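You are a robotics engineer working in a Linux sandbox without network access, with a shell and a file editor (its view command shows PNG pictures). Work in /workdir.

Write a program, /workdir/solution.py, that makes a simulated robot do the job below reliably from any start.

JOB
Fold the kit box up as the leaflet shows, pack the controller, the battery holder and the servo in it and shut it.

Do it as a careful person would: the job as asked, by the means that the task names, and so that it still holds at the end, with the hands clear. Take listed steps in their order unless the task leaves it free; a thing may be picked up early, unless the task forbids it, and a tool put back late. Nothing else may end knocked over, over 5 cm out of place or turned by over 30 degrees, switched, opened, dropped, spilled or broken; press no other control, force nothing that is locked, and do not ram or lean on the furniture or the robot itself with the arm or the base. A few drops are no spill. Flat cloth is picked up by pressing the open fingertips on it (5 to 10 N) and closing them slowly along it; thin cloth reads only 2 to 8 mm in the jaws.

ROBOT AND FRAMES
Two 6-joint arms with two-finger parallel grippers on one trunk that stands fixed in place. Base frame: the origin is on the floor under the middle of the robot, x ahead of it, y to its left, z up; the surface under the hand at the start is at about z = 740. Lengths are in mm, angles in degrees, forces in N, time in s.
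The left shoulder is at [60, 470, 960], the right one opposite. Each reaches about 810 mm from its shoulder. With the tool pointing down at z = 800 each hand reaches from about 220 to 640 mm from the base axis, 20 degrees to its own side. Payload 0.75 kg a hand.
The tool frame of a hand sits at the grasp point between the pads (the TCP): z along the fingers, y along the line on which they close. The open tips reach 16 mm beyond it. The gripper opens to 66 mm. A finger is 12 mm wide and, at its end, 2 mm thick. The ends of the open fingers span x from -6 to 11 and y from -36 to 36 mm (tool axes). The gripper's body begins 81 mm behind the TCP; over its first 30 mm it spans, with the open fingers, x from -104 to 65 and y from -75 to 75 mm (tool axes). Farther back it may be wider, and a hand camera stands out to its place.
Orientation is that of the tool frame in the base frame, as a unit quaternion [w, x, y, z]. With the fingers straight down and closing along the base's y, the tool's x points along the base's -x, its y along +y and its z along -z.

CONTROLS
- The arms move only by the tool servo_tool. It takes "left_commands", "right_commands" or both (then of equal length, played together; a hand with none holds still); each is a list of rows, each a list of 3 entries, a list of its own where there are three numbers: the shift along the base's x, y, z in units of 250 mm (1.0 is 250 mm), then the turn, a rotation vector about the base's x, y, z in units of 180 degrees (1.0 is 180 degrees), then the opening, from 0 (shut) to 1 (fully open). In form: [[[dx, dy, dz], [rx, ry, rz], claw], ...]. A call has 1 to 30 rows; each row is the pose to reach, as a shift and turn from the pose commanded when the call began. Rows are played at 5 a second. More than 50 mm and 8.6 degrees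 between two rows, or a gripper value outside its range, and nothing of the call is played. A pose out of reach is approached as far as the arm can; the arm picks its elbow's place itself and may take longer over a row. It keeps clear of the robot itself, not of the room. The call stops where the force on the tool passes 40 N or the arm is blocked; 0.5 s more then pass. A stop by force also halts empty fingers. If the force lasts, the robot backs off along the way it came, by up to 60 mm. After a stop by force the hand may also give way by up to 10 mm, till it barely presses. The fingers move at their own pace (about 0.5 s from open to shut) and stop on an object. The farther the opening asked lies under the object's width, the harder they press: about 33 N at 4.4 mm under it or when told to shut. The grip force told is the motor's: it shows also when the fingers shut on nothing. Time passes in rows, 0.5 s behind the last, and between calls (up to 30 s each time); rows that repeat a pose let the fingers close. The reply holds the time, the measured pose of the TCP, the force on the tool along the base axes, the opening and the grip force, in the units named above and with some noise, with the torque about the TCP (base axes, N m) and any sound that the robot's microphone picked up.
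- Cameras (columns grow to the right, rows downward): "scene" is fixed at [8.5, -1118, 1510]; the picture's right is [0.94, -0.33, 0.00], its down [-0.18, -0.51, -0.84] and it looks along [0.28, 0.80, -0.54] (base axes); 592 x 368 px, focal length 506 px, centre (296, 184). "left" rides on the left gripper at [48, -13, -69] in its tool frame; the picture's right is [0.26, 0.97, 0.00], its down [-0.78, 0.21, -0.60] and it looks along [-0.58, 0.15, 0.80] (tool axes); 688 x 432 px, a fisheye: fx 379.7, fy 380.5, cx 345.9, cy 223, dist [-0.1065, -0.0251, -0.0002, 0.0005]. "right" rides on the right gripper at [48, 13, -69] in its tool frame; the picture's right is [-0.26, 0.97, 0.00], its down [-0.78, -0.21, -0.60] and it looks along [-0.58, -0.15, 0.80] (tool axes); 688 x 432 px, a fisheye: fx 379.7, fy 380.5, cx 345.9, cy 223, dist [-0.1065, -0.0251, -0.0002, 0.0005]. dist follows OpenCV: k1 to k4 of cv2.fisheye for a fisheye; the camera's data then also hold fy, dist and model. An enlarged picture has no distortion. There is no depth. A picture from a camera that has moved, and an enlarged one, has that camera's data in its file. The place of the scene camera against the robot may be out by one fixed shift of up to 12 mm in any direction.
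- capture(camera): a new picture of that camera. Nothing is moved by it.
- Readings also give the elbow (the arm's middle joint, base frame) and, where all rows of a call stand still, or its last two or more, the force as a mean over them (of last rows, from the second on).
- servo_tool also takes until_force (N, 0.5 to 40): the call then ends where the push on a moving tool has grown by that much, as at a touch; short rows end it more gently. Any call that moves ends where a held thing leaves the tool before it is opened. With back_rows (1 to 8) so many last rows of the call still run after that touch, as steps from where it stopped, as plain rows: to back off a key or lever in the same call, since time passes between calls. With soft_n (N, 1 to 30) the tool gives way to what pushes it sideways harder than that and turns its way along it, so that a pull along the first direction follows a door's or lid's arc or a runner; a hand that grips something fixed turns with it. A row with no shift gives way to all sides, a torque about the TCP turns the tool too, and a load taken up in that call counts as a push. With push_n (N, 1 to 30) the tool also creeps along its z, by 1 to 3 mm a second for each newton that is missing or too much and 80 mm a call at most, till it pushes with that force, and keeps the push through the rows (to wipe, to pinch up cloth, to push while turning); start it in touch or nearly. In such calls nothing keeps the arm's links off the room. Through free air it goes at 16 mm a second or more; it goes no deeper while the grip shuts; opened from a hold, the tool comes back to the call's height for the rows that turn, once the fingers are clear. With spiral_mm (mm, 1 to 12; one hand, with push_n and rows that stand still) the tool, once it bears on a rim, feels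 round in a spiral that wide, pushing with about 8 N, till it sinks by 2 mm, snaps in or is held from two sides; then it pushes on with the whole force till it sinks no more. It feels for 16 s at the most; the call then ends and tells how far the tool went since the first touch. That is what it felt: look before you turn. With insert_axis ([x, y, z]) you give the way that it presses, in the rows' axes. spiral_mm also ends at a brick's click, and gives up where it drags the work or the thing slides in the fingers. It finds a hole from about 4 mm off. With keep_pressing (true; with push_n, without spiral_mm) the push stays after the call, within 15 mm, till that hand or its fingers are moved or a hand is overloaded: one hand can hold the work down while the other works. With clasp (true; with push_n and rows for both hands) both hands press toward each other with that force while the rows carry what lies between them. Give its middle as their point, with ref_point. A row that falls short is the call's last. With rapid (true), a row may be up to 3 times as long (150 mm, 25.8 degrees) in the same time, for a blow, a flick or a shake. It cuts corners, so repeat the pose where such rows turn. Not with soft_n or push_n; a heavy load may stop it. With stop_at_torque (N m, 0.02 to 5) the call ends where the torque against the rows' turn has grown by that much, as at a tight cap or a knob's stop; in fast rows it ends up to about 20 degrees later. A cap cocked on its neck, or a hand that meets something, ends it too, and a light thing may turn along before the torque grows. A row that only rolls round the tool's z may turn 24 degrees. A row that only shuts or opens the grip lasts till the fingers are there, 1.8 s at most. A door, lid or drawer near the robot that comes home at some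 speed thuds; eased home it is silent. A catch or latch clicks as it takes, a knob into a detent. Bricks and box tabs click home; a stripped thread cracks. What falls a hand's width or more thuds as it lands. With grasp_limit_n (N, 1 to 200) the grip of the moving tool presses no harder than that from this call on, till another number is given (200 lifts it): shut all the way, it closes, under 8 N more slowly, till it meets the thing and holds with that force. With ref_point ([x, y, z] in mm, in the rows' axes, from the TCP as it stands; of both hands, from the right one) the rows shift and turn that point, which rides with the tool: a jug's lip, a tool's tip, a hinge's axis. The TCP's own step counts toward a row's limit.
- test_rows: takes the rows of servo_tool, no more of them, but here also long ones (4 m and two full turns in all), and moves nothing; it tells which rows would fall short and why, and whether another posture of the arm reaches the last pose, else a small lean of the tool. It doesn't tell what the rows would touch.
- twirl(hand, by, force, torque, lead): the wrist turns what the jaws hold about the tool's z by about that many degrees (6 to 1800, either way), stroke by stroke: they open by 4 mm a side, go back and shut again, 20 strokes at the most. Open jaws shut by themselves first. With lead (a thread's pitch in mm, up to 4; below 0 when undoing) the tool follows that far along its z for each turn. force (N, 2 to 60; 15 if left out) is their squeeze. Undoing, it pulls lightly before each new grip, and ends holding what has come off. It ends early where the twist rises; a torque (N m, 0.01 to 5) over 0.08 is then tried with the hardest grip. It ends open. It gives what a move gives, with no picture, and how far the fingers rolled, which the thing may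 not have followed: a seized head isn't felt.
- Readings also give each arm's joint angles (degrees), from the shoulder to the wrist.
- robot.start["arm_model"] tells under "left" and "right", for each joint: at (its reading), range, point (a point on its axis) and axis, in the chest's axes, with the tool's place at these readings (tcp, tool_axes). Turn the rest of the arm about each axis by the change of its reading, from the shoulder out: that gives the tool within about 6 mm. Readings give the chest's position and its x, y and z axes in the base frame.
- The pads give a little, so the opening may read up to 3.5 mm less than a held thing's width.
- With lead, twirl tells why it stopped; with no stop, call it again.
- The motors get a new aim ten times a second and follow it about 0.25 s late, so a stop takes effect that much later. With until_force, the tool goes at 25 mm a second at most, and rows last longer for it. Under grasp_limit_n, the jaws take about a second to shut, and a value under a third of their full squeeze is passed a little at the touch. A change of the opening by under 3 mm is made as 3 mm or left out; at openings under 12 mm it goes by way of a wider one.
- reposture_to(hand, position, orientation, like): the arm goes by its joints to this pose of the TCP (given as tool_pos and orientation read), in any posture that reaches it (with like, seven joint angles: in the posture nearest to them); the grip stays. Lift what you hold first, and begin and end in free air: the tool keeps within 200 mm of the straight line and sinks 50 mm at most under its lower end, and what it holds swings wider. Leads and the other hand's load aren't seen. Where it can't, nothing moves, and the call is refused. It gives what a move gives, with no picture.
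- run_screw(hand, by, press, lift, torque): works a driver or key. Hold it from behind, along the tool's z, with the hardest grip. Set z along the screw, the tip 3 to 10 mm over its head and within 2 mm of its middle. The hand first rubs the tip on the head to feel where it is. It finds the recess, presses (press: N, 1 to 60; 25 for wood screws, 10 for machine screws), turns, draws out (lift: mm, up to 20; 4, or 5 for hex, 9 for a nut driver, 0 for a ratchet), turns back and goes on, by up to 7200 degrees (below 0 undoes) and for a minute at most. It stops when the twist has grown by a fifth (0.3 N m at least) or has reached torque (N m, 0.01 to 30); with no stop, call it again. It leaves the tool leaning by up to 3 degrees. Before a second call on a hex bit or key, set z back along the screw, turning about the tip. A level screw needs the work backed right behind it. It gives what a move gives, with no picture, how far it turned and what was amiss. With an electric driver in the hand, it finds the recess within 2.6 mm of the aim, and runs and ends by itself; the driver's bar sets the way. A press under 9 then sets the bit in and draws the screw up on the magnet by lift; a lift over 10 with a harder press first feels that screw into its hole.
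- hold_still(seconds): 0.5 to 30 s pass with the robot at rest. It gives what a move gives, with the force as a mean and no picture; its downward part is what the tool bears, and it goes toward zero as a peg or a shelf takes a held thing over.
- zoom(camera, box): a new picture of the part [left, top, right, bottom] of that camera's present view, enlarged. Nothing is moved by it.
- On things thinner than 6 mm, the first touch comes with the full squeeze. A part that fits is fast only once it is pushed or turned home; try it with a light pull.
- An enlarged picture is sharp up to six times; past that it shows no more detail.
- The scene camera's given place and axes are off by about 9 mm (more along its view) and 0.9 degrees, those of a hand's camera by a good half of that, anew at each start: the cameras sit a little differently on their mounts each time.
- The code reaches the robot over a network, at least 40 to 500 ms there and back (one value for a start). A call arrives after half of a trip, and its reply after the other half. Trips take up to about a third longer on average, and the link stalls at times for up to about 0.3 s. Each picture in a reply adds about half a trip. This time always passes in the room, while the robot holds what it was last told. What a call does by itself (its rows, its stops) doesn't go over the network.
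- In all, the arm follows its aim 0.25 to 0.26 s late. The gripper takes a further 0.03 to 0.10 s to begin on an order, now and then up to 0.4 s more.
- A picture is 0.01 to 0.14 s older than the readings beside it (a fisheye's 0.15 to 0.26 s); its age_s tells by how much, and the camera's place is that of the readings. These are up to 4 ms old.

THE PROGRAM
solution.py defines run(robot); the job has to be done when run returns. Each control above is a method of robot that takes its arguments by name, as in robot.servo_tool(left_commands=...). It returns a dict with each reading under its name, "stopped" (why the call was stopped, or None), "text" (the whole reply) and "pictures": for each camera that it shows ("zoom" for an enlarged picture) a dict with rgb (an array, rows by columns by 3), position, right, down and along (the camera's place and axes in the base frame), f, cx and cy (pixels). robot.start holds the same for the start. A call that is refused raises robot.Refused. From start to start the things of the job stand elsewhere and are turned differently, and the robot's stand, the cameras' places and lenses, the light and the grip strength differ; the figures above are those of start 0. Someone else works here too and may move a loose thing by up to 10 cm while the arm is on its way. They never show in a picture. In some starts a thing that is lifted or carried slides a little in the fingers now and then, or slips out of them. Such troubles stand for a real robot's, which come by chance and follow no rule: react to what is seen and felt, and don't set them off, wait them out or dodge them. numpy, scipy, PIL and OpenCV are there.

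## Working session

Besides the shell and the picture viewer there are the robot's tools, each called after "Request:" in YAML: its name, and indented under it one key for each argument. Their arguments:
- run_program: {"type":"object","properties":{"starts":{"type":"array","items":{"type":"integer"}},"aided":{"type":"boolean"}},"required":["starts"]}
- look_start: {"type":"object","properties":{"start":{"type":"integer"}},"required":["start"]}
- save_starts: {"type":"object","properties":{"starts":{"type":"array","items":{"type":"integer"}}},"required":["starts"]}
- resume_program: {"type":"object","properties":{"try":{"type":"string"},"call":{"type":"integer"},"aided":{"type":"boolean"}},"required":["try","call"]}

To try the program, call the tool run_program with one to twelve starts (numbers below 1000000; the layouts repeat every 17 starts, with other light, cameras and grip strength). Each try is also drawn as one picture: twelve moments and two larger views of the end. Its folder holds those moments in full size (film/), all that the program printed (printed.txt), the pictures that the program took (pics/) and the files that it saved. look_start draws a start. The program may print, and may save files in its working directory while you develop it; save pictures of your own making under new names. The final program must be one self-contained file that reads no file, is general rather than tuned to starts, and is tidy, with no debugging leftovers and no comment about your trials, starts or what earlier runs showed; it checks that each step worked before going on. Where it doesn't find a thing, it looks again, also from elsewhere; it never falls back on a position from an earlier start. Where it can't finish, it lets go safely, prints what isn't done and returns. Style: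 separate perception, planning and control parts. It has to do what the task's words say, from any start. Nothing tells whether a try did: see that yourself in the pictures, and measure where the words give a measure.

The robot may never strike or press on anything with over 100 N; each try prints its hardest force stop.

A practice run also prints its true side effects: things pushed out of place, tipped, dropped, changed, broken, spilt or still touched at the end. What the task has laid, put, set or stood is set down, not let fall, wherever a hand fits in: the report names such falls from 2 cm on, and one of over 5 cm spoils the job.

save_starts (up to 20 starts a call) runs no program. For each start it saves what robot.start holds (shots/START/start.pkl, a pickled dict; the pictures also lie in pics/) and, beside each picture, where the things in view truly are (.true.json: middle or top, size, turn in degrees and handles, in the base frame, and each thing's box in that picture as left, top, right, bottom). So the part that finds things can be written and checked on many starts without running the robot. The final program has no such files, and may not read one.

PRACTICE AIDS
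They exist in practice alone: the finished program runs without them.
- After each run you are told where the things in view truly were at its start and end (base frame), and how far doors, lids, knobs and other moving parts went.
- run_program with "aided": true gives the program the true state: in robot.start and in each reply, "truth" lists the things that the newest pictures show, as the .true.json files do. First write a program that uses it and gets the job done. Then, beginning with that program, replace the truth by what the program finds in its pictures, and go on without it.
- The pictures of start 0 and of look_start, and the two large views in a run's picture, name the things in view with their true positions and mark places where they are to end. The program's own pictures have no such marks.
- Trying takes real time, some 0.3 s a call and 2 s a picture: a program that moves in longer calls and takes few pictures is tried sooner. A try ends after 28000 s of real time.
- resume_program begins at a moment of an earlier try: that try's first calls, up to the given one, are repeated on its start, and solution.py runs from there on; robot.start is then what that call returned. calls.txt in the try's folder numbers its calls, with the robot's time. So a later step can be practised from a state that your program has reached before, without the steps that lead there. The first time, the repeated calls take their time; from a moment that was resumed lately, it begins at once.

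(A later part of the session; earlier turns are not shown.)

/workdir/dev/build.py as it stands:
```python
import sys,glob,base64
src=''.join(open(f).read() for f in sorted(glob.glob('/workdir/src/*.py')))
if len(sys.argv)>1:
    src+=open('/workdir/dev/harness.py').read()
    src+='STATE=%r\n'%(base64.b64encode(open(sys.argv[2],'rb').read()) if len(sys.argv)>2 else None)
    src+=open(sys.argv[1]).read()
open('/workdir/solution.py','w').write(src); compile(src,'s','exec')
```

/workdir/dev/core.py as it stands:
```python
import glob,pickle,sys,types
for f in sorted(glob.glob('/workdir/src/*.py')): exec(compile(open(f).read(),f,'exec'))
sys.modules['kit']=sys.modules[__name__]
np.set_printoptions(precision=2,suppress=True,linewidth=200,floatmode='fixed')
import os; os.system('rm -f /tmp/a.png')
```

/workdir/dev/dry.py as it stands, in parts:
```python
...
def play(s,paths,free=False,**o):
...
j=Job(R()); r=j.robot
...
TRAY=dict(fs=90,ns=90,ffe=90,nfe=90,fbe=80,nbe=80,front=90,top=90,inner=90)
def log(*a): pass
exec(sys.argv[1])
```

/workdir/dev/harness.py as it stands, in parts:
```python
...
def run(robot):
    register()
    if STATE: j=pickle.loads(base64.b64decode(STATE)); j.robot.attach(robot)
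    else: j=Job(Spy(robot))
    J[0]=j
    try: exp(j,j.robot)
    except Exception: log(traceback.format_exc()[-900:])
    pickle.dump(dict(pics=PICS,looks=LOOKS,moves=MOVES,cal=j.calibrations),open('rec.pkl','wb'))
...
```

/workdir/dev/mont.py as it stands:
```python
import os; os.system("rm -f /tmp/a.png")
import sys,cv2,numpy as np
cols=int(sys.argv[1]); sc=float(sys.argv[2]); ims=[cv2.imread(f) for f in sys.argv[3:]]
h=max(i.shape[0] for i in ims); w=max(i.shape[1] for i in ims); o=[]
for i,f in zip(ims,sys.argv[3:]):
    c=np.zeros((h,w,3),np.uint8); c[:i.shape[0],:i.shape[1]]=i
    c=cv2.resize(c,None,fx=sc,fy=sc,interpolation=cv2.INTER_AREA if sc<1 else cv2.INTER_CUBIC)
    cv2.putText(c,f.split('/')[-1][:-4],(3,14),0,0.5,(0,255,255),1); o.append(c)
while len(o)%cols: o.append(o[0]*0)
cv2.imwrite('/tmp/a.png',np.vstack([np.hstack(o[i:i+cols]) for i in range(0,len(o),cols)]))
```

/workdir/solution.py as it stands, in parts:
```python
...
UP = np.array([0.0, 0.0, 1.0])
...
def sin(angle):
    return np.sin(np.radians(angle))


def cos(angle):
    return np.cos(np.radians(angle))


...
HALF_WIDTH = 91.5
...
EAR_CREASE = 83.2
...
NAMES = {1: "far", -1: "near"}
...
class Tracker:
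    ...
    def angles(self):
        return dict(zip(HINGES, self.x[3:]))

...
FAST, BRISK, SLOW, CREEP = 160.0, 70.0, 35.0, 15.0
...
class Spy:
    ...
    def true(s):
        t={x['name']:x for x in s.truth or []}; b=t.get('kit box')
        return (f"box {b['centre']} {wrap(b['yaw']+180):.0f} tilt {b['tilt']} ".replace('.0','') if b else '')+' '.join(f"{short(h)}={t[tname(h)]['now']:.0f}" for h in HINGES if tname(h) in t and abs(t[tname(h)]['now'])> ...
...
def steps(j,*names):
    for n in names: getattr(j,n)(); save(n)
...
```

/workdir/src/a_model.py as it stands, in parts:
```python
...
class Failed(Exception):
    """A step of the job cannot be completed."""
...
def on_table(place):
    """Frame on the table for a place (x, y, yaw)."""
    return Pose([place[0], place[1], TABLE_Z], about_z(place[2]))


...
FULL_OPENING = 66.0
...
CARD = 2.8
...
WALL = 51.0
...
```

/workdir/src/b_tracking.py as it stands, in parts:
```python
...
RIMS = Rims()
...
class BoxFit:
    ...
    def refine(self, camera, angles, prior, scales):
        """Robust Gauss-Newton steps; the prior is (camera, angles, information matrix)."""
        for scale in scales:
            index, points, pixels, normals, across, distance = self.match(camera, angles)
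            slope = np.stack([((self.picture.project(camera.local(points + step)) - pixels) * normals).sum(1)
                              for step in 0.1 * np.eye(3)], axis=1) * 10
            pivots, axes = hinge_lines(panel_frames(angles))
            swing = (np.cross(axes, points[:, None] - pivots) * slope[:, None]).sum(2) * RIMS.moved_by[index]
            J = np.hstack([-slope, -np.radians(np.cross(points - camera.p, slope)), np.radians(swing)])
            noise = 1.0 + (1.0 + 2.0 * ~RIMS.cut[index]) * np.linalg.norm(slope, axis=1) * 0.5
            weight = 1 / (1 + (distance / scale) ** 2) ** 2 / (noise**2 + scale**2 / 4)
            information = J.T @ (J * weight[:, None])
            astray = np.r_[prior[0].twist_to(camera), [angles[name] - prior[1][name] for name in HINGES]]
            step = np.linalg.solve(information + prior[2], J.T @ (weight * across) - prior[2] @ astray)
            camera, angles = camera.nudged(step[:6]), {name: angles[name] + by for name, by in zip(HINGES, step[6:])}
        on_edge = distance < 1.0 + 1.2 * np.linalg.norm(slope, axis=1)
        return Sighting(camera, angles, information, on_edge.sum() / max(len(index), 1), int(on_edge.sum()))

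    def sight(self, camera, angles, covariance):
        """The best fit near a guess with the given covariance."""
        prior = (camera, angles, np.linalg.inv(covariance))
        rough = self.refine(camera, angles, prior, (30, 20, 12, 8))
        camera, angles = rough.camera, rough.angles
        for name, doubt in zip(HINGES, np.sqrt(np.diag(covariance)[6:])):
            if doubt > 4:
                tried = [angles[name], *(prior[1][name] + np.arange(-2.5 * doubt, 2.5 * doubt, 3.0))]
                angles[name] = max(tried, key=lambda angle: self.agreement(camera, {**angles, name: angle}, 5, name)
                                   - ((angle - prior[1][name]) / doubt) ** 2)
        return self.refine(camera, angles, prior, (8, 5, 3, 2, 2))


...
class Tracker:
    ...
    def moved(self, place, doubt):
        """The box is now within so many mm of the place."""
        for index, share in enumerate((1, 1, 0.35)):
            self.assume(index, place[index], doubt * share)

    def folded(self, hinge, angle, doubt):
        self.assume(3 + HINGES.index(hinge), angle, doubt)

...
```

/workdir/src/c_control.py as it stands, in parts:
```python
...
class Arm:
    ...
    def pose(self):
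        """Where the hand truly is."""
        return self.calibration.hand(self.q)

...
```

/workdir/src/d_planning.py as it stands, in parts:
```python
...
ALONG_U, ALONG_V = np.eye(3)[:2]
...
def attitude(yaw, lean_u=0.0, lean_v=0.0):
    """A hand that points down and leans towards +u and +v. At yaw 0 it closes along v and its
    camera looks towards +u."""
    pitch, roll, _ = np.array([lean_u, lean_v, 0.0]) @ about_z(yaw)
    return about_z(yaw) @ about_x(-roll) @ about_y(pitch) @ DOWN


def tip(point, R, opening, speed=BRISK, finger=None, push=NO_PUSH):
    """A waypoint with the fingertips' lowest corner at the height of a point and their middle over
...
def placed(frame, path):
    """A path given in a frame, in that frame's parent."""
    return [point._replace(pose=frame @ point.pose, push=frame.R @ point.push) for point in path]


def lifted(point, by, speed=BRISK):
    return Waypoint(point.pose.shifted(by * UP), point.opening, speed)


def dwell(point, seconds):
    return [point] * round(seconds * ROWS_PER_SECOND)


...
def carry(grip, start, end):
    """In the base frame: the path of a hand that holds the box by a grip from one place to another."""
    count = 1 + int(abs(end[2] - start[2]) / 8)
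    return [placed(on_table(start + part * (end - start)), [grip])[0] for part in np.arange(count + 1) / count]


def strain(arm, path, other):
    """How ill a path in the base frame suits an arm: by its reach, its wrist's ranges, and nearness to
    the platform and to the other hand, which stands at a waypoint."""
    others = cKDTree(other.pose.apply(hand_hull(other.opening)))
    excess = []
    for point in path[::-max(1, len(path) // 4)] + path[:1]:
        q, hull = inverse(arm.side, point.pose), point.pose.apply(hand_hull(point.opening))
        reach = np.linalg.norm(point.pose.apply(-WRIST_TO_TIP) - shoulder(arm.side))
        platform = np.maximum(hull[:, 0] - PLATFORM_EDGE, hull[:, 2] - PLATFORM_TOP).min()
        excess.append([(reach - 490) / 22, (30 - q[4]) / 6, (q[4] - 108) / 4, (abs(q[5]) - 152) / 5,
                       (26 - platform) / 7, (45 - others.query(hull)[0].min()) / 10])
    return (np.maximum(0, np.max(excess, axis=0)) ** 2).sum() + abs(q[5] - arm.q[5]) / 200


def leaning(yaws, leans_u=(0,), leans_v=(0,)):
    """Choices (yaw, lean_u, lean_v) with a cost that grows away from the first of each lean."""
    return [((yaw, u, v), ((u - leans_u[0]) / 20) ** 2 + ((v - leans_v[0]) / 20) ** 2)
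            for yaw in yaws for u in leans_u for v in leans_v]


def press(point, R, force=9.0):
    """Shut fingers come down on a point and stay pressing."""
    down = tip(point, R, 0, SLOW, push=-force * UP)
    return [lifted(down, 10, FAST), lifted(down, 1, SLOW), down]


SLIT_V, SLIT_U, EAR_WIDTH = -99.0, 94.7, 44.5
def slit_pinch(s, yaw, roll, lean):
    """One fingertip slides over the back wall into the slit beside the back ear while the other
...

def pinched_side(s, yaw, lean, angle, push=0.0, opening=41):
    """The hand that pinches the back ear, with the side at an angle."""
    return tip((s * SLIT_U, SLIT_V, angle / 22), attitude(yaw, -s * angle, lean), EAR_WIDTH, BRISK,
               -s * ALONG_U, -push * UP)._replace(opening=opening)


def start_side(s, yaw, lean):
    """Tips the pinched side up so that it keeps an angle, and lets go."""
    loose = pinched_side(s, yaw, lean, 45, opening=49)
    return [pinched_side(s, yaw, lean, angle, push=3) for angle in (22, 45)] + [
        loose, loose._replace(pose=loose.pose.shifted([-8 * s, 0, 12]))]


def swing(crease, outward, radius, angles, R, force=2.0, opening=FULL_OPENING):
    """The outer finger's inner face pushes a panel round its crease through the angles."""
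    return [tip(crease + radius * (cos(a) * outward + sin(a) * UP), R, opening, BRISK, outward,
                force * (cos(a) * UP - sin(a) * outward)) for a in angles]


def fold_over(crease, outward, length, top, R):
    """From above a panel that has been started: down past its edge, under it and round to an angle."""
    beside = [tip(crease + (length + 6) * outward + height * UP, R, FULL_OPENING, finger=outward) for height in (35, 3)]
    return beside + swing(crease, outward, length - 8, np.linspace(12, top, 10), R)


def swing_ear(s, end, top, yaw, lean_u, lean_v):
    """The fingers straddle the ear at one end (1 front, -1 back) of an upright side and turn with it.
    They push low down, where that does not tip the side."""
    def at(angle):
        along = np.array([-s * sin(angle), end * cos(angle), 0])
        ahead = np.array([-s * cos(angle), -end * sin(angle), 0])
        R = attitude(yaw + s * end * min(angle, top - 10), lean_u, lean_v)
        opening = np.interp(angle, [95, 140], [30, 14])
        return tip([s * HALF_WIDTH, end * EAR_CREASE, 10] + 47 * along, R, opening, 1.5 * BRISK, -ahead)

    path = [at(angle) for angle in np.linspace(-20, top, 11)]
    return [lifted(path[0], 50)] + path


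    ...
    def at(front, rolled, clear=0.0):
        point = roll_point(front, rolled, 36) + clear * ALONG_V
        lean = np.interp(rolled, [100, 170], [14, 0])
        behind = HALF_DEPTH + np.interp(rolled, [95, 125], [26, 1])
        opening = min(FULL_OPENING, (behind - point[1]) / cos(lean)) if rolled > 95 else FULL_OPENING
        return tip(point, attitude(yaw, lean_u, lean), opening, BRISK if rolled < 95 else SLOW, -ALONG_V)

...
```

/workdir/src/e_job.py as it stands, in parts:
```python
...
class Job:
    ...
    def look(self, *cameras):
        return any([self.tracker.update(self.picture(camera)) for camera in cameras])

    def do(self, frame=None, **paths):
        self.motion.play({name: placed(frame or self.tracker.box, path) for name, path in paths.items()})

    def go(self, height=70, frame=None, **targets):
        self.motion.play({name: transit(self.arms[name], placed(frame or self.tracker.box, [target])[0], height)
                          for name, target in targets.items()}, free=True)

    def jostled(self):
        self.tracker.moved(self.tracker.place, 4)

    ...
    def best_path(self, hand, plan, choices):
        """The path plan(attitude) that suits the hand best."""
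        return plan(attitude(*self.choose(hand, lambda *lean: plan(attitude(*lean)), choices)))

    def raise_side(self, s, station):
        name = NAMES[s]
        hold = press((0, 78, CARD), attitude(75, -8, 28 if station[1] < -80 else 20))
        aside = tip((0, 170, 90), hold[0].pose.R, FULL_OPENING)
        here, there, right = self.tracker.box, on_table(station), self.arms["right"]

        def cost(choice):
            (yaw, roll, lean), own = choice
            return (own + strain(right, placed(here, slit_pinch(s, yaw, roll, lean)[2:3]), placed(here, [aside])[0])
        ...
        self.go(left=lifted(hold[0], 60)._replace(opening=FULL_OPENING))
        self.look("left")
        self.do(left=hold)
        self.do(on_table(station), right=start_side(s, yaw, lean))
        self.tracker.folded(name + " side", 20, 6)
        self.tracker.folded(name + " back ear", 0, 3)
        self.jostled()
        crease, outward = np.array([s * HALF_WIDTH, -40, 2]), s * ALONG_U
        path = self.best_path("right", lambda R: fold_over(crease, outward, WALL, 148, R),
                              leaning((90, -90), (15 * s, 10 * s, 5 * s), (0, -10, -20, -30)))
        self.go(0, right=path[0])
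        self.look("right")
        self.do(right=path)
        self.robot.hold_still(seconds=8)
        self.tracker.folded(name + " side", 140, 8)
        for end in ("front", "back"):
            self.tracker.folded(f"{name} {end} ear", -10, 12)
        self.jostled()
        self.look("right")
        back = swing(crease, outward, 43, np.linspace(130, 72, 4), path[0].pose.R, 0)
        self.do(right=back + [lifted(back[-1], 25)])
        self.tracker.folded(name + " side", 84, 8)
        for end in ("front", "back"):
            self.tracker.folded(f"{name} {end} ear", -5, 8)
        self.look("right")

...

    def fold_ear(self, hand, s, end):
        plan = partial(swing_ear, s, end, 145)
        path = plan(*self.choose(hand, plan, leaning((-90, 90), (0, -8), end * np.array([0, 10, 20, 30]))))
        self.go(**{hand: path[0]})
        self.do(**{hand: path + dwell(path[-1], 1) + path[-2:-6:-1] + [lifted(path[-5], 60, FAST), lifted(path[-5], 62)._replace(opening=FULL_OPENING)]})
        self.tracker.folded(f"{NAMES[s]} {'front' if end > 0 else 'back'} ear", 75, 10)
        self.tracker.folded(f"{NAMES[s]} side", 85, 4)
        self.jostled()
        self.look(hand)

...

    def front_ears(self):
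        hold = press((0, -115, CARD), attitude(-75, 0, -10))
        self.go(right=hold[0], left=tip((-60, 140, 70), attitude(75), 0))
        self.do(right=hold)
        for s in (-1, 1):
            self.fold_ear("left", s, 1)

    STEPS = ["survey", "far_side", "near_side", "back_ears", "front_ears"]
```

View /tmp/a.png

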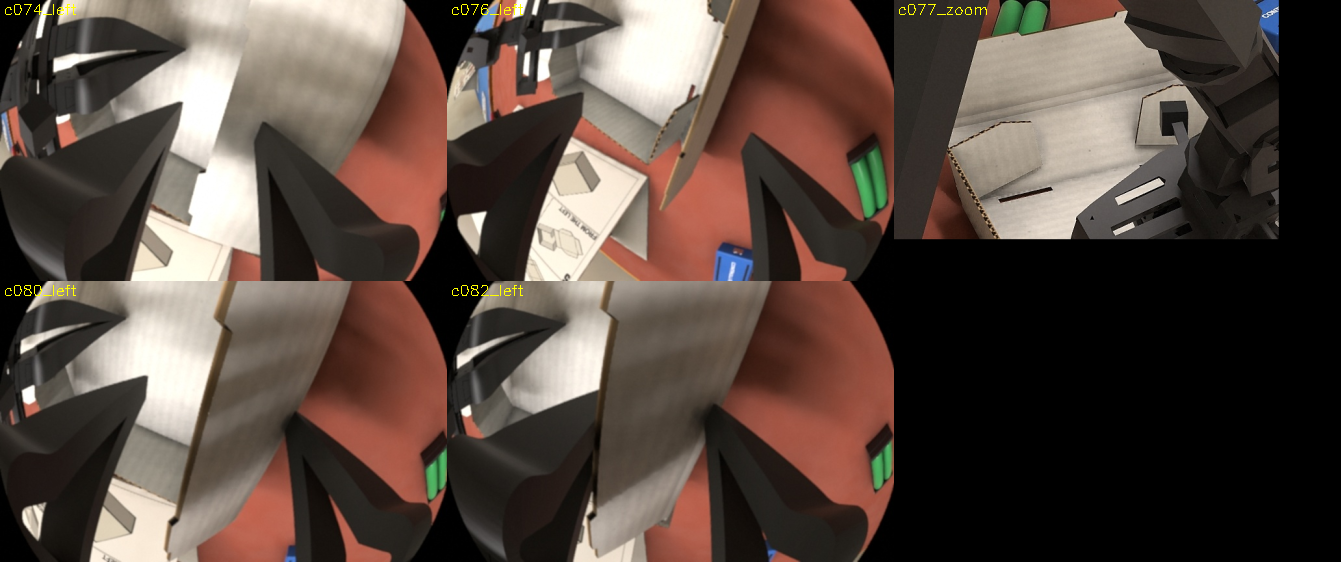

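```bash
cd /workdir
python3 - <<'EOF'
s=open('src/d_planning.py').read()
s=s.replace("""        R = attitude(yaw + s * end * min(angle, top - 10), lean_u, lean_v)
        opening = np.interp(angle, [95, 140], [30, 14])
        return tip([s * HALF_WIDTH, end * EAR_CREASE, 10] + 47 * along, R, opening, 1.5 * BRISK, -ahead)

    path = [at(angle) for angle in np.linspace(-20, top, 11)]
""","""        R = attitude(yaw + s * end * min(angle + 15, 95), lean_u, lean_v)
        return tip([s * HALF_WIDTH, end * EAR_CREASE, 10] + 47 * along, R, 32, 1.5 * BRISK, -ahead)

    path = [at(angle) for angle in np.linspace(start - 20, top, 11)]
""").replace("def swing_ear(s, end, top,","def swing_ear(s, end, start, top,")
s=s.replace("""                force * (cos(a) * UP - sin(a) * outward)) for a in angles]""","""                force * np.interp(a, [120, 155], [1, 3.5]) * (cos(a) * UP - sin(a) * outward)) for a in angles]""")
open('src/d_planning.py','w').write(s)
s=open('src/e_job.py').read()
s=s.replace("WALL, 148, R","WALL, 155, R").replace("partial(swing_ear, s, end, 145)","""partial(swing_ear, s, end, self.tracker.angles[f"{NAMES[s]} {'front' if end > 0 else 'back'} ear"], 130)""")
s=s.replace("""        self.do(**{hand: path + dwell(path[-1], 1) + path[-2:-6:-1]""","""        self.do(**{hand: path + dwell(path[-1], 0.4)}); log(self.robot.true())
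        self.do(**{hand: path[-2:-6:-1]""")
s=s.replace('''side", 140, 8)''','''side", 150, 8)''').replace('''ear", -10, 12)''','''ear", -30, 15)''').replace('''side", 84, 8)''','''side", 90, 8)''').replace('''side", 85, 4)''','''side", 89, 3)''').replace('''ear", -5, 8)''','''ear", -12, 10)''')
open('src/e_job.py','w').write(s)
EOF
sed -i 's/(abs(q\[5\]) - 152) \/ 5/(abs(q[5]) - 150) \/ 3/' src/d_planning.py
cat > dev/exp.py <<'EOF'
def exp(j,r):
    for a in j.arms.values(): a.jaws=a.opening
    steps(j,*Job.STEPS[1:])
EOF
cd dev; python3 dry.py "
at((388,-5,-18))
for n in Job.STEPS[1:]: getattr(j,n)()
" | grep -E "chose|q5|q6|PLAT|HANDS|TABLE"; cd ..;python3 dev/build.py dev/exp.py runs/023_start14/state_survey.pkl; grep -n "state_survey\|Trailing\|trailing" runs/026_start14/solution.py | tail -3; tail -5 runs/026_start14/solution.py | cut -c1-300
```

```text
11s raise_side:74 | r 522 q6=157
18s raise_side:80 | r 456 q5=21 q6=174
      chose [ 90   5 -20]
22s raise_side:87 | r 520 HANDS 21
36s raise_side:71 | r 312 PLAT 16
      chose [ 90 -10 -10]
49s raise_side:87 | r 500 HANDS 38
53s raise_side:89 | r 451 PLAT 14 HANDS 31
55s raise_side:97 | r 449 HANDS 39
      chose [90  0  0]
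813:        self.commanded = self.trailing.command(self.q, np.zeros(6), np.zeros(3))
829:        trailing is learnt there."""
845:            arm.trailing.learn(arm.wanted, arm.sense, arm.q)
    pickle.dump(dict(pics=PICS,looks=LOOKS,moves=MOVES,cal=j.calibrations),open('rec.pkl','wb'))
def steps(j,*names):
    for n in names: getattr(j,n)(); save(n)
STATE=b'gASVv6UAAAAAAACMA2tpdJSMA0pvYpSTlCmBlH2UKIwFcm9ib3SUaACMA1NweZSTlCmBlH2UKIwBbpRLCYwBdJRHQCIAAAAAAACMBXNjZW5llH2UKIwIcG9zaXRpb26UjBZudW1weS5fY29yZS5tdWx0aWFycmF5lIwMX3JlY29uc3RydWN0lJOUjAVudW1weZSMB25kYXJyYXmUk5RLAIWUQwFilIeUUpQoSwFLA4WUaBKMBWR0eXBllJOUjAJmOJSJiIeUUpQoSwOMATyUTk5OSv////9K////
def exp(j,r): steps(j,*Job.STEPS[1:])Traceback (most recent call last):
  File "/workdir/dev/dry.py", line 44, in <module>
    exec(sys.argv[1])
    ~~~~^^^^^^^^^^^^^
  File "<string>", line 3, in <module>
  File "/workdir/src/e_job.py", line 125, in back_ears
    self.fold_ear("right", s, -1)
    ~~~~~~~~~~~~~^^^^^^^^^^^^^^^^
  File "/workdir/src/e_job.py", line 113, in fold_ear
    self.do(**{hand: path + dwell(path[-1], 0.4)}); log(self.robot.true())
                                                    ^^^
NameError: name 'log' is not defined
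```

```bash
cd /workdir/dev; sed -i 's/^def log(\*a): pass/def log(*a): pass\ncore.log=log/' dry.py; python3 dry.py "
at((388,-5,-18))
for n in Job.STEPS[1:]: getattr(j,n)()
" | grep -E "chose|q5|q6|PLAT|HANDS|TABLE" | tail -n +9; python3 - <<'EOF'
import json,glob
for s in range(17):
    T={}
    for f in glob.glob(f'/workdir/shots/{s}/pics/*.true.json'):
        for t in json.load(open(f))['things']: T[t['name']]=t
    b=T['kit box']
    print(s,[int(x) for x in b['centre'][:2]],int((b['yaw']+360)%360-180),' '.join(f"{n[:4]}({t['centre'][0]:.0f},{t['centre'][1]:.0f},{t.get('yaw',0):.0f})" for n,t in sorted(T.items()) if not n.startswith('kit box') and 'centre' in t))
EOF
```

```text
55s raise_side:97 | r 449 HANDS 39
      chose [90  0  0]
      chose [ 90  -8 -10]
      chose [90  0 20]
      chose [-90  -8  30]
0 [347, -101] 34 batt(430,149,51) cont(559,183,-108) serv(293,199,78)
1 [337, -179] -25 batt(333,274,-169) cont(532,182,60) serv(388,103,131)
2 [347, 2] -31 batt(335,374,77) cont(461,247,-81) serv(294,249,-82)
3 [393, -185] -27 batt(555,142,69) cont(292,254,-154) serv(345,71,154)
4 [364, -172] 34 batt(304,231,-88) cont(549,128,94) serv(428,54,-2)
5 [400, -238] -29 batt(338,175,-144) cont(506,-9,-158) serv(453,95,-124)
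6 [341, -151] -19 batt(375,138,76) cont(565,149,47) serv(282,304,141)
7 [351, -104] -23 batt(517,268,-95) cont(344,179,138) serv(356,290,-73)
8 [362, -173] -33 batt(294,80,-84) cont(447,92,21) serv(460,180,-112)
9 [403, -67] -31 batt(306,254,123) cont(574,138,-57) serv(540,282,123)
10 [354, 13] -17 batt(499,377,14) cont(519,284,-27) serv(282,243,-48)
11 [368, -283] -22 batt(471,68,7) cont(323,152,-121) serv(306,-27,-60)
12 [299, -87] -5 batt(296,191,136) cont(420,188,-179) serv(334,306,135)
13 [450, -150] 8 batt(332,142,161) cont(568,126,-56) serv(419,123,102)
14 [388, -5] -18 batt(434,233,-120) cont(630,164,20) serv(321,323,115)
15 [326, -215] 28 batt(319,242,-173) cont(482,69,-122) leaf(685,-209,-79) serv(372,62,-17)
16 [343, -264] -18 batt(334,173,164) cont(502,-17,-128) serv(388,7,-43)
```

```bash
cd /workdir; cat > dev/exp.py <<'EOF'
def exp(j,r): steps(j,*Job.STEPS)
EOF
python3 dev/build.py dev/exp.py
```

```text
(no output)
```

Request:
run_program:
  starts: [14,2]
  aided: true

```text
start 14: the program ran to its end; ended at 30 s after 18 calls; force stops 1, the hardest at 40 N; side effects: kit box is still touched; kit box back is still touched; kit box left back ear is still touched; picture: runs/032_start14/film.png
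truly, at the start (base frame, mm): kit box middle [388.0, -5.0, 741.0], turned 162.0 degrees; controller middle [630.0, 164.0, 750.0], turned 20.0 degrees; kit box inside top [388.0, -7.0, 743.0], turned 162.0 degrees; battery holder middle [434.0, 233.0, 750.0], turned -120.0 degrees; servo middle [321.0, 323.0, 750.0], turned 115.0 degrees; kit box back wall middle [354.0, -112.0, 741.0], turned to -0.0 degrees (shut 90.0, open 0.0); kit box right side middle [277.0, 31.0, 741.0], turned to 0.0 degrees (shut 90.0, open 0.0); kit box right back ear middle [243.0, -76.0, 741.0], turned to 0.0 degrees (shut 90.0, open 0.0); kit box front wall middle [422.0, 102.0, 741.0], turned to -0.0 degrees (shut 90.0, open 0.0); kit box left side middle [500.0, -41.0, 741.0], turned to 0.0 degrees (shut 90.0, open 0.0); kit box left back ear middle [466.0, -147.0, 741.0], turned to 0.0 degrees (shut 90.0, open 0.0); kit box right front ear middle [311.0, 138.0, 741.0], turned to -0.0 degrees (shut 90.0, open 0.0); kit box wall top middle [431.0, 130.0, 741.0], turned to -0.0 degrees (shut 90.0, open 0.0); kit box lid middle [321.0, -214.0, 741.0], turned to 0.0 degrees (shut 90.0, open 0.0); kit box inner wall middle [440.0, 157.0, 741.0], turned to -0.0 degrees (shut 90.0, open 0.0); kit box left front ear middle [534.0, 67.0, 741.0], turned to -0.0 degrees (shut 90.0, open 0.0)
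truly, at the end (base frame, mm): kit box middle [392.0, -126.0, 743.0], turned 178.0 degrees; controller middle [630.0, 164.0, 750.0], turned 20.0 degrees; kit box inside top [392.0, -127.0, 745.0], turned 178.0 degrees; battery holder middle [434.0, 233.0, 750.0], turned -120.0 degrees; servo middle [321.0, 323.0, 750.0], turned 115.0 degrees; kit box left back ear middle [501.0, -237.0, 766.0], turned to 32.4 degrees (shut 90.0, open 0.0); kit box front wall middle [396.0, -13.0, 742.0], turned to 1.1 degrees (shut 90.0, open 0.0); kit box wall top middle [397.0, 15.0, 742.0], turned to 0.1 degrees (shut 90.0, open 0.0); kit box inner wall middle [398.0, 44.0, 742.0], turned to 0.1 degrees (shut 90.0, open 0.0); kit box back wall middle [388.0, -238.0, 743.0], turned to -4.8 degrees (shut 90.0, open 0.0); kit box left side middle [508.0, -130.0, 749.0], turned to 13.5 degrees (shut 90.0, open 0.0); kit box left front ear middle [512.0, -17.0, 748.0], turned to 1.3 degrees (shut 90.0, open 0.0); kit box left lid wing middle [490.0, -352.0, 742.0], turned to 0.3 degrees (shut 90.0, open 0.0); kit box right front ear middle [279.0, -9.0, 742.0], turned to 1.3 degrees (shut 90.0, open 0.0); kit box right side middle [275.0, -121.0, 744.0], turned to 1.0 degrees (shut 90.0, open 0.0); kit box lid middle [384.0, -345.0, 741.0], turned to 3.7 degrees (shut 90.0, open 0.0)
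truly, parts that move: kit box back wall turns from 90 (shut) to 0 (open) degrees: -0 at the start, -7.7 to 0.1 on the way, -4.8 at the end; kit box right side turns from 90 (shut) to 0 (open) degrees: 0 at the start, 0 to 1.1 on the way, 1 at the end; kit box right back ear turns from 90 (shut) to 0 (open) degrees: 0 at the start, 0 to 0.5 on the way, 0.5 at the end; kit box front wall turns from 90 (shut) to 0 (open) degrees: -0 at the start, -0 to 3.9 on the way, 1.1 at the end; kit box left side turns from 90 (shut) to 0 (open) degrees: 0 at the start, 0 to 18.7 on the way, 13.5 at the end; kit box left back ear turns from 90 (shut) to 0 (open) degrees: 0 at the start, -1.7 to 32.4 on the way, 32.4 at the end; kit box right front ear turns from 90 (shut) to 0 (open) degrees: -0 at the start, -0 to 3.6 on the way, 1.3 at the end; kit box wall top turns from 90 (shut) to 0 (open) degrees: -0 at the start, -0 to 0.1 on the way, 0.1 at the end

start 2: the program ran to its end; ended at 60 s after 28 calls; force stops 1, the hardest at 40 N; side effects: kit box right back ear is still touched; picture: runs/032_start2/film.png
truly, at the start (base frame, mm): kit box middle [347.0, 2.0, 741.0], turned 149.0 degrees; controller middle [461.0, 247.0, 750.0], turned -81.0 degrees; kit box inside top [346.0, 1.0, 743.0], turned 149.0 degrees; battery holder middle [335.0, 374.0, 750.0], turned 77.0 degrees; servo middle [294.0, 249.0, 750.0], turned -82.0 degrees; kit box right side middle [247.0, 63.0, 741.0], turned to 0.0 degrees (shut 90.0, open 0.0); kit box back wall middle [288.0, -94.0, 741.0], turned to -0.0 degrees (shut 90.0, open 0.0); kit box right back ear middle [189.0, -32.0, 741.0], turned to 0.0 degrees (shut 90.0, open 0.0); kit box front wall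 middle [405.0, 98.0, 741.0], turned to -0.0 degrees (shut 90.0, open 0.0); kit box right front ear middle [306.0, 159.0, 741.0], turned to -0.0 degrees (shut 90.0, open 0.0); kit box left side middle [447.0, -59.0, 741.0], turned to 0.0 degrees (shut 90.0, open 0.0); kit box wall top middle [420.0, 123.0, 741.0], turned to -0.0 degrees (shut 90.0, open 0.0); kit box left back ear middle [388.0, -154.0, 741.0], turned to 0.0 degrees (shut 90.0, open 0.0); kit box lid middle [232.0, -185.0, 741.0], turned to 0.0 degrees (shut 90.0, open 0.0); kit box right lid wing middle [139.0, -132.0, 741.0], turned to 0.0 degrees (shut 90.0, open 0.0); kit box inner wall middle [435.0, 147.0, 741.0], turned to -0.0 degrees (shut 90.0, open 0.0)
truly, at the end (base frame, mm): kit box middle [391.0, -131.0, 742.0], turned 179.0 degrees; controller middle [461.0, 247.0, 750.0], turned -81.0 degrees; kit box inside top [391.0, -133.0, 743.0], turned 179.0 degrees; battery holder middle [335.0, 374.0, 750.0], turned 77.0 degrees; servo middle [294.0, 249.0, 750.0], turned -82.0 degrees; kit box right back ear middle [272.0, -241.0, 742.0], turned to 0.0 degrees (shut 90.0, open 0.0); kit box right side middle [273.0, -129.0, 742.0], turned to 0.4 degrees (shut 90.0, open 0.0); kit box inner wall middle [393.0, 39.0, 743.0], turned to -0.0 degrees (shut 90.0, open 0.0); kit box wall top middle [392.0, 10.0, 742.0], turned to -0.0 degrees (shut 90.0, open 0.0); kit box back wall middle [389.0, -243.0, 742.0], turned to 0.0 degrees (shut 90.0, open 0.0); kit box right lid wing middle [281.0, -352.0, 742.0], turned to 0.8 degrees (shut 90.0, open 0.0); kit box front wall middle [392.0, -19.0, 742.0], turned to 0.4 degrees (shut 90.0, open 0.0); kit box right front ear middle [275.0, -17.0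, 742.0], turned to 0.5 degrees (shut 90.0, open 0.0); kit box lid middle [388.0, -350.0, 742.0], turned to 0.0 degrees (shut 90.0, open 0.0); kit box left front ear middle [509.0, -20.0, 742.0], turned to 0.0 degrees (shut 90.0, open 0.0); kit box left back ear middle [506.0, -244.0, 742.0], turned to 0.2 degrees (shut 90.0, open 0.0)
truly, parts that move: kit box right side turns from 90 (shut) to 0 (open) degrees: 0 at the start, -0.2 to 0.8 on the way, 0.4 at the end; kit box back wall turns from 90 (shut) to 0 (open) degrees: -0 at the start, -0.9 to 0.1 on the way, 0 at the end; kit box right back ear turns from 90 (shut) to 0 (open) degrees: 0 at the start, 0 to 0.1 on the way, 0 at the end; kit box front wall turns from 90 (shut) to 0 (open) degrees: -0 at the start, -0 to 0.7 on the way, 0.4 at the end; kit box right front ear turns from 90 (shut) to 0 (open) degrees: -0 at the start, -0 to 0.6 on the way, 0.5 at the end; kit box left side turns from 90 (shut) to 0 (open) degrees: 0 at the start, 0 to 12.4 on the way, 1.4 at the end; kit box wall top turns from 90 (shut) to 0 (open) degrees: -0 at the start, -0 to -0 on the way, -0 at the end; kit box left back ear turns from 90 (shut) to 0 (open) degrees: 0 at the start, -1.5 to 0.2 on the way, 0.2 at the end
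```

```bash
cd /workdir; ls runs | tail -2; for d in $(ls -d runs/* | tail -2); do cat $d/log.txt | cut -c1-200; done
```

```text
032_start14
032_start2
[2] look l ok 252 0.85 [374.  -11.3 -17.7] T388,-5,-18 
[3] look r ok 215 0.86 [384.5  -2.4 -16.7] T388,-5,-18 
[5] look l ok 339 0.90 [384.9  -1.9 -17.2] T388,-5,-18 
[6] look r ok 182 0.81 [384.8  -2.  -17.2] T388,-5,-18 
[8] look l ok 288 0.86 [384.6  -2.  -17.2] T388,-5,-18 
[9] look r ok 210 0.85 [384.7  -1.5 -17.2] T388,-5,-18 
STATE survey call 9 t 8.7
[11] look r ok 127 0.88 [384.6  -1.4 -17.2] T388,-5,-18 
[15] look l ok 128 0.84 [ 387.9 -127.9   -0.7] T388,-131,-1 fs=8/9
  !! 18 stopped in row 4 (right hand): the force on the tool passed its limit at 40 N (the readings are from after the []
on.play({name: transit(self.arms[name], placed(frame or self.tracker.box, [target])[0], height)
    ~~~~~~~~~~~~~~~~^^^^^^^^^^^^^^^^^^^^^^^^^^^^^^^^^^^^^^^^^^^^^^^^^^^^^^^^^^^^^^^^^^^^^^^^^^^^^^^^^^^^^^^^
                      for name, target in targets.items()}, free=True)
                      ^^^^^^^^^^^^^^^^^^^^^^^^^^^^^^^^^^^^^^^^^^^^^^^^
  File "solution.py", line 1220, in _p
    try: return _play(s,paths,free,**o)
                ~~~~~^^^^^^^^^^^^^^^^^^
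  File "solution.py", line 845, in play
    done += self.carry_on(reply["stopped"], samples, count) if reply["stopped"] else size
            ~~~~~~~~~~~~~^^^^^^^^^^^^^^^^^^^^^^^^^^^^^^^^^^
  File "solution.py", line 860, in carry_on
    raise Stopped(reason)
kit.Stopped: stopped in row 4 (right hand): the force on the tool passed its limit at 40 N (the readings are from after the stop); the commanded pose is now the measured one

[2] look l ok 224 0.88 [336.8   3.9 -32.7] T347,2,-31 
[3] look r ok 210 0.96 [347.4   6.5 -30.2] T347,2,-31 
[5] look l ok 278 0.91 [348.1   5.8 -30. ] T347,2,-31 
[6] look r ok 166 0.91 [344.9   5.  -30.6] T347,2,-31 
[8] look l ok 228 0.90 [344.7   5.2 -30.5] T347,2,-31 
[9] look r ok 169 0.88 [344.7   4.6 -30.5] T347,2,-31 
STATE survey call 9 t 8.7
[11] look r ok 113 0.89 [344.7   4.5 -30.5] T347,2,-31 
[15] look l ok 128 0.86 [ 386.6 -124.6   -1.1] T386,-130,-2 fs=11/12
  !! 17 stopped in row 4 (right hand): the held thing left the tool; the commanded pose is now the measured one []
[20] look r ok 138 0.85 [ 388.1 -126.7   -0.3] T388,-131,-1 fs=5/0 fbe=0/-0
[23] look r FAIL 42 0.48 [ 388.1 -126.7   -0.3] T389,-131,-1 fs=150?/1 ffe=-30?/0 fbe=-30?/-0
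[25] look r ok 99 0.71 [ 388.8 -129.    -0.1] T389,-131,-1 fs=90/1 ffe=-12?/0 fbe=-7?/-0
STATE far_side call 25 t 53.2
[27] look r ok 106 0.89 [ 387.8 -128.3   -0.3] T389,-131,-1 ffe=-12?/0 fbe=-7?/-0
  !! 28 stopped in row 12 (right hand): the force on the tool passed its limit at 40 N (the readings are from after th []
^^^^^
  File "solution.py", line 1106, in raise_side
    self.do(right=pinch)
    ~~~~~~~^^^^^^^^^^^^^
  File "solution.py", line 1057, in do
    self.motion.play({name: placed(frame or self.tracker.box, path) for name, path in paths.items()})
    ~~~~~~~~~~~~~~~~^^^^^^^^^^^^^^^^^^^^^^^^^^^^^^^^^^^^^^^^^^^^^^^^^^^^^^^^^^^^^^^^^^^^^^^^^^^^^^^^^
  File "solution.py", line 1220, in _p
    try: return _play(s,paths,free,**o)
                ~~~~~^^^^^^^^^^^^^^^^^^
  File "solution.py", line 845, in play
    done += self.carry_on(reply["stopped"], samples, count) if reply["stopped"] else size
            ~~~~~~~~~~~~~^^^^^^^^^^^^^^^^^^^^^^^^^^^^^^^^^^
  File "solution.py", line 860, in carry_on
    raise Stopped(reason)
kit.Stopped: stopped in row 12 (right hand): the force on the tool passed its limit at 40 N (the readings are from after the stop); the commanded pose is now the measured one
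```

```bash
cd /workdir; for d in runs/032*; do grep -E "^  (1[0-9]|2[0-9]) " $d/moves.txt | cut -c1-200; done; cd dev; python3 mont.py 3 0.7 ../runs/032_start14/film/0[89]* ../runs/032_start14/film/1[01]* ../runs/032_start14/c015_left.jpg ../runs/032_start2/c015_left.jpg
```

```text
  10 t12 r~ [ 117 -102   39] e [-3.  -2.6 -0.7] F [-10 -14   3] w62.0 0N
  10 t12 l~ [ -1 170 102] e [-0.9 -0.3  0.6] F [-15   3   2] w66.0 0N
  12 t17 r  [117 -97   1] e [-3.   1.5  1.5] F [-7 -6 19] w44.4 19N
  13 t20 r  [ 179 -180    8] e [-0.4  2.5 -1. ] F [13 17 -8] w44.5 20N
  14 t23 l~ [ 0 76 78] e [ 0.2 -1.8  2.3] F [-10  16   2] w66.0 0N
  16 t25 l  [ 0 79  2] e [-0.1  1.1 -3.7] F [-7 10 16] w0.0 26N
  17 t28 r  [ 104 -101   31] e [ 3.3 -1.2 -0.4] F [ 15   7 -12] w49.1 0N
  18 t30 r~ [ 111 -108   30] e [0. 0. 0.] F [10 12 -7] w65.3 0N
  10 t12 r~ [121 -99  38] e [ 1.4  0.1 -0.9] F [1 2 5] w61.9 0N
  10 t12 l~ [ -1 170 101] e [-0.6  0.5 -0.2] F [-17  -2   2] w66.1 0N
  12 t21 r  [ 117 -100    2] e [-3.5 -1.1  2.8] F [-2 -2 22] w44.1 19N
  13 t25 r  [ 252 -122    9] e [-2.  -0.7  0.7] F [ -9 -14   5] w44.1 19N
  14 t28 l~ [-2 77 75] e [-1.7 -1.   0.1] F [-11  16   3] w66.1 0N
  16 t29 l  [-2 79  3] e [-1.9  1.  -2.1] F [-4  5 18] w0.0 26N
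  18 t33 r  [ 102 -104   29] e [-1.1 -1.6 -2.7] F [ 11   8 -10] w49.0 0N
  19 t37 r~ [116 -42  38] e [ 0.4 -2.  -4.1] F [20 10 -7] w66.1 0N
  21 t41 r  [ 11 -44  13] e [ -8.3  -3.5 -11.5] F [3 2 6] w66.1 0N
  24 t53 r  [ 74 -38  75] e [2.5 2.4 2.1] F [-3 -1 -9] w66.1 0N
  26 t56 r~ [-119 -100   39] e [ 0.9 -0.8 -0.1] F [4 3 6] w61.9 0N
  26 t56 l~ [ -3 172  94] e [-2.7  2.4 -5.4] F [ 12 -14  -5] w66.1 0N
  28 t60 r  [-118  -99    1] e [0. 0. 0.] F [1 2 4] w44.4 32N
```

View /tmp/a.png

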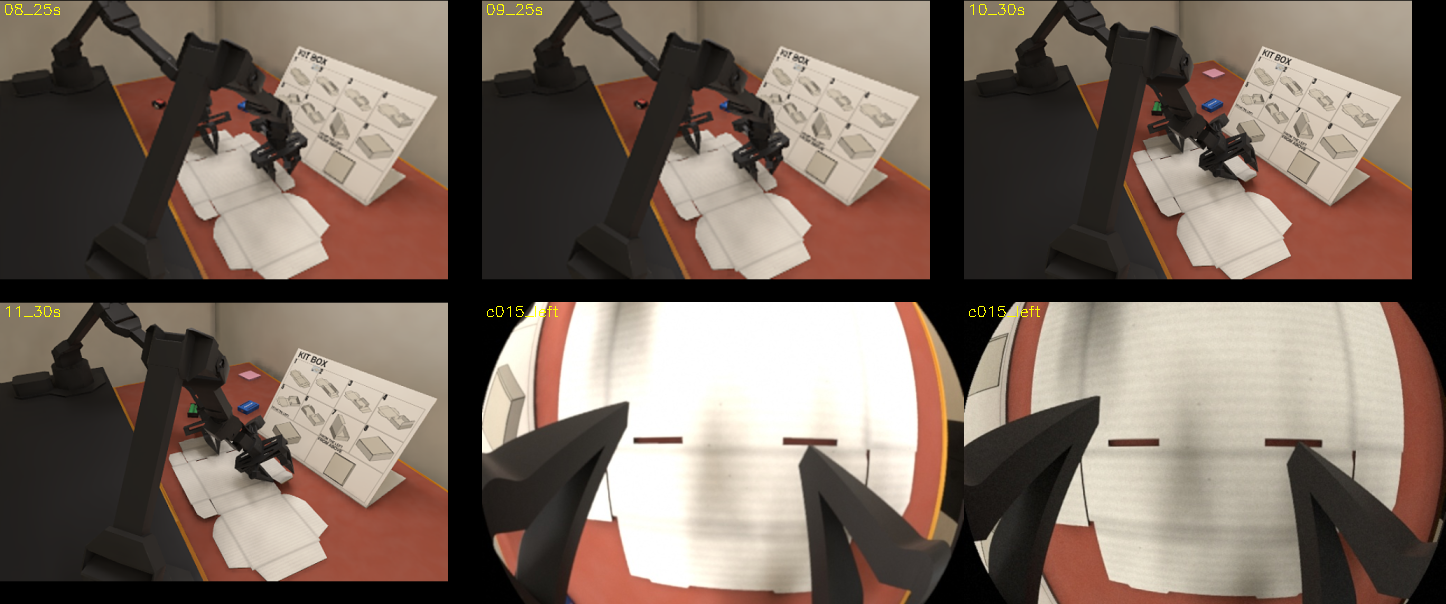

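```bash
cd /workdir
python3 - <<'EOF'
s=open('src/b_tracking.py').read()
s=s.replace("""            weight = 1 / (1 + (distance / scale) ** 2) ** 2 / (noise**2 + scale**2 / 4)
""","""            weight = 1 / (1 + (distance / scale) ** 2) ** 2 / (noise**2 + scale**2 / 4)
            on_edge, panel = distance < 1.0 + 1.2 * np.linalg.norm(slope, axis=1), RIMS.panel[index]
            if scale <= 2:
                weight *= (np.bincount(panel, on_edge - 0.4) > 1.5)[panel]
""")
s=s.replace("""        on_edge = distance < 1.0 + 1.2 * np.linalg.norm(slope, axis=1)
        return""","""        return""")
s=s.replace('''"""Robust Gauss-Newton steps; the prior is (camera, angles, information matrix)."""''','''"""Robust Gauss-Newton steps; the prior is (camera, angles, information matrix). At the
        finest scale only those panels count of whose rim a good part is found."""''')
s=s.replace("(8, 5, 3, 2, 2))","(8, 5, 3, 2.5, 2))")
open('src/b_tracking.py','w').write(s)

s=open('src/d_planning.py').read()
a=s.index("def pinched_side"); b=s.index("def swing(")
s=s[:a]+'''def pinched_side(s, yaw, lean, angle, push=0.0, opening=41):
    """The hand that pinches the back ear, with the side at an angle."""
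    return tip((s * SLIT_U, SLIT_V, angle / 22), attitude(yaw, -s * angle, lean), max(opening, EAR_WIDTH), 1.5 * BRISK,
               -s * ALONG_U, -push * UP)._replace(opening=opening)


def start_side(s, yaw, lean):
    """Tips the pinched side up so that it keeps an angle. The finger leaves the slit upright, or it would jam."""
    loose = pinched_side(s, yaw, lean, 0, opening=58)
    return [pinched_side(s, yaw, lean, angle, push=2) for angle in (0, 24, 48, 20)] + [loose, lifted(loose, 40)]


'''+s[b:]
open('src/d_planning.py','w').write(s)

s=open('src/e_job.py').read()
a=s.index("    def raise_side"); b=s.index("    def fold_ear")
s=s[:a]+'''    def pinch_ear(self, s, yaw, lean):
        aside = tip((0, 150, 70), attitude(75, -8, 25), FULL_OPENING)
        for roll in (1.5, 0.3, 2.7, -0.9):
            pinch = slit_pinch(s, yaw, roll, lean)
            self.go(right=lifted(pinch[0], 30), left=aside)
            self.look("right")
            try:
                self.do(right=pinch)
            except Stopped:
                pass
            if abs(self.arms["right"].width - EAR_WIDTH) < 0.6:
                return
            self.do(right=[lifted(pinch[2], 0), lifted(pinch[2], 0), pinch[0]])
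            self.jostled()
        raise Failed("no pinch")

    def start_side(self, s):
        name, station = NAMES[s], np.array([395.0, -55, -8])
        aside = tip((0, 150, 70), attitude(75, -8, 25), FULL_OPENING)
        here, there, right = self.tracker.box, on_table(station), self.arms["right"]

        def cost(choice):
            (yaw, roll, lean), own = choice
            return (own + strain(right, placed(here, slit_pinch(s, yaw, roll, lean)[2:3]), placed(here, [aside])[0])
                    + strain(right, placed(there, start_side(s, yaw, lean)), placed(there, [aside])[0]))

        yaw, roll, lean = min(leaning((90, -90), (1.3,), (0, -10, -20)), key=cost)[0]
        self.pinch_ear(s, yaw, lean)
        if np.abs(self.tracker.place - station).max() > 10:
            self.motion.play({"right": carry(lifted(pinched_side(s, yaw, lean, 0), 5), self.tracker.place, station)})
            self.tracker.moved(station, 6)
        self.do(right=start_side(s, yaw, lean))
        self.tracker.folded(name + " side", 14, 7)
        self.tracker.folded(name + " back ear", 0, 3)
        self.jostled()
        self.look("right")

    def raise_side(self, s):
        name = NAMES[s]
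        hold = press((0, 70, CARD), attitude(75, -8, 25), 11)
        crease, outward = np.array([s * HALF_WIDTH, -50, 2]), s * ALONG_U
        self.go(left=hold[0])
        path = self.best_path("right", lambda R: fold_over(crease, outward, WALL, 155, R),
                              leaning((90, -90), (15 * s, 10 * s, 5 * s), (0, -10, -20, -30)))
        self.go(0, right=path[0])
        self.do(left=hold)
        self.look("right")
        self.do(right=path)
        self.robot.hold_still(seconds=8)
        log(self.robot.true())
        back = swing(crease, outward, 43, np.linspace(130, 76, 4), path[0].pose.R, 0)
        self.do(right=back + [lifted(back[-1], 25)])
        self.tracker.folded(name + " side", 75, 25)
        for end in ("front", "back"):
            self.tracker.folded(f"{name} {end} ear", -12, 10)
        self.jostled()
        self.look("right")

    def far_start(self):
        self.start_side(1)

    def near_start(self):
        self.start_side(-1)

    def far_side(self):
        self.raise_side(1)

    def near_side(self):
        self.raise_side(-1)

'''+s[b:]
s=s.replace('["survey", "far_side", "near_side",','["survey", "far_start", "near_start", "near_side", "far_side",')
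open('src/e_job.py','w').write(s)
EOF
cd dev; python3 dry.py "
at((388,-5,-18))
for n in Job.STEPS[1:]: getattr(j,n)()
"; cd ..; echo "def exp(j,r): steps(j,*Job.STEPS[:3])" > dev/exp.py; python3 dev/build.py dev/exp.py; sed -i 's/traceback.format_exc()\[-900:\]/*[f"{f.name}:{f.lineno}" for f in traceback.extract_tb(sys.exc_info()[2])[2:]],repr(sys.exc_info()[1])[:200]/' dev/harness.py;  python3 dev/build.py dev/exp.py
```

```text
3s pinch_ear:60 | l 456 | r 559
7s pinch_ear:63 | r 504
9s start_side:85 | r 507
14s start_side:87 | r 514 q5=20 TABLE 23
17s pinch_ear:60 | l 447 | r 517
22s pinch_ear:63 | r 391 PLAT 11
27s start_side:87 | r 489 PLAT 10 TABLE 25
29s raise_side:97 | l 492
      chose [ 90 -10 -10]
30s raise_side:100 | r 393
32s raise_side:101 | l 490
36s raise_side:103 | r 431 PLAT 9 HANDS 32
38s raise_side:107 | r 429 HANDS 40
40s raise_side:97 | l 492 HANDS 37
      chose [ 90   5 -30]
42s raise_side:100 | r 506
44s raise_side:101 | l 490
48s raise_side:103 | r 506
50s raise_side:107 | r 471
52s back_ears:139 | l 490
53s back_ears:140 | l 472
      chose [90  0  0]
56s fold_ear:129 | r 456
61s fold_ear:130 | r 472
64s fold_ear:131 | r 465
      chose [ 90  -8 -10]
66s fold_ear:129 | r 458
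72s fold_ear:130 | r 488
74s fold_ear:131 | r 475
77s front_ears:146 | l 483 | r 443
79s front_ears:147 | r 409
      chose [90  0 20]
81s fold_ear:129 | l 461
86s fold_ear:130 | l 504
88s fold_ear:131 | l 501
      chose [-90  -8  30]
91s fold_ear:129 | l 539
96s fold_ear:130 | l 544
98s fold_ear:131 | l 531
```

```bash
cd /workdir; sed -i 's/np.array(\[395.0, -55, -8\])/np.array([400.0, -55, -4])/' src/e_job.py; python3 dev/build.py dev/exp.py
cat > dev/logs.sh <<'EOF'
# logs of the newest run (all its starts); $1 = grep -v pattern
cd /workdir; n=$(ls runs | tail -1 | cut -c1-3)
for d in runs/${n}_*; do echo "== $d"; grep -vE "${1:-^\[[2-8]\] look}" $d/${2:-log.txt} | cut -c1-190; done
EOF
```

```text
(no output)
```

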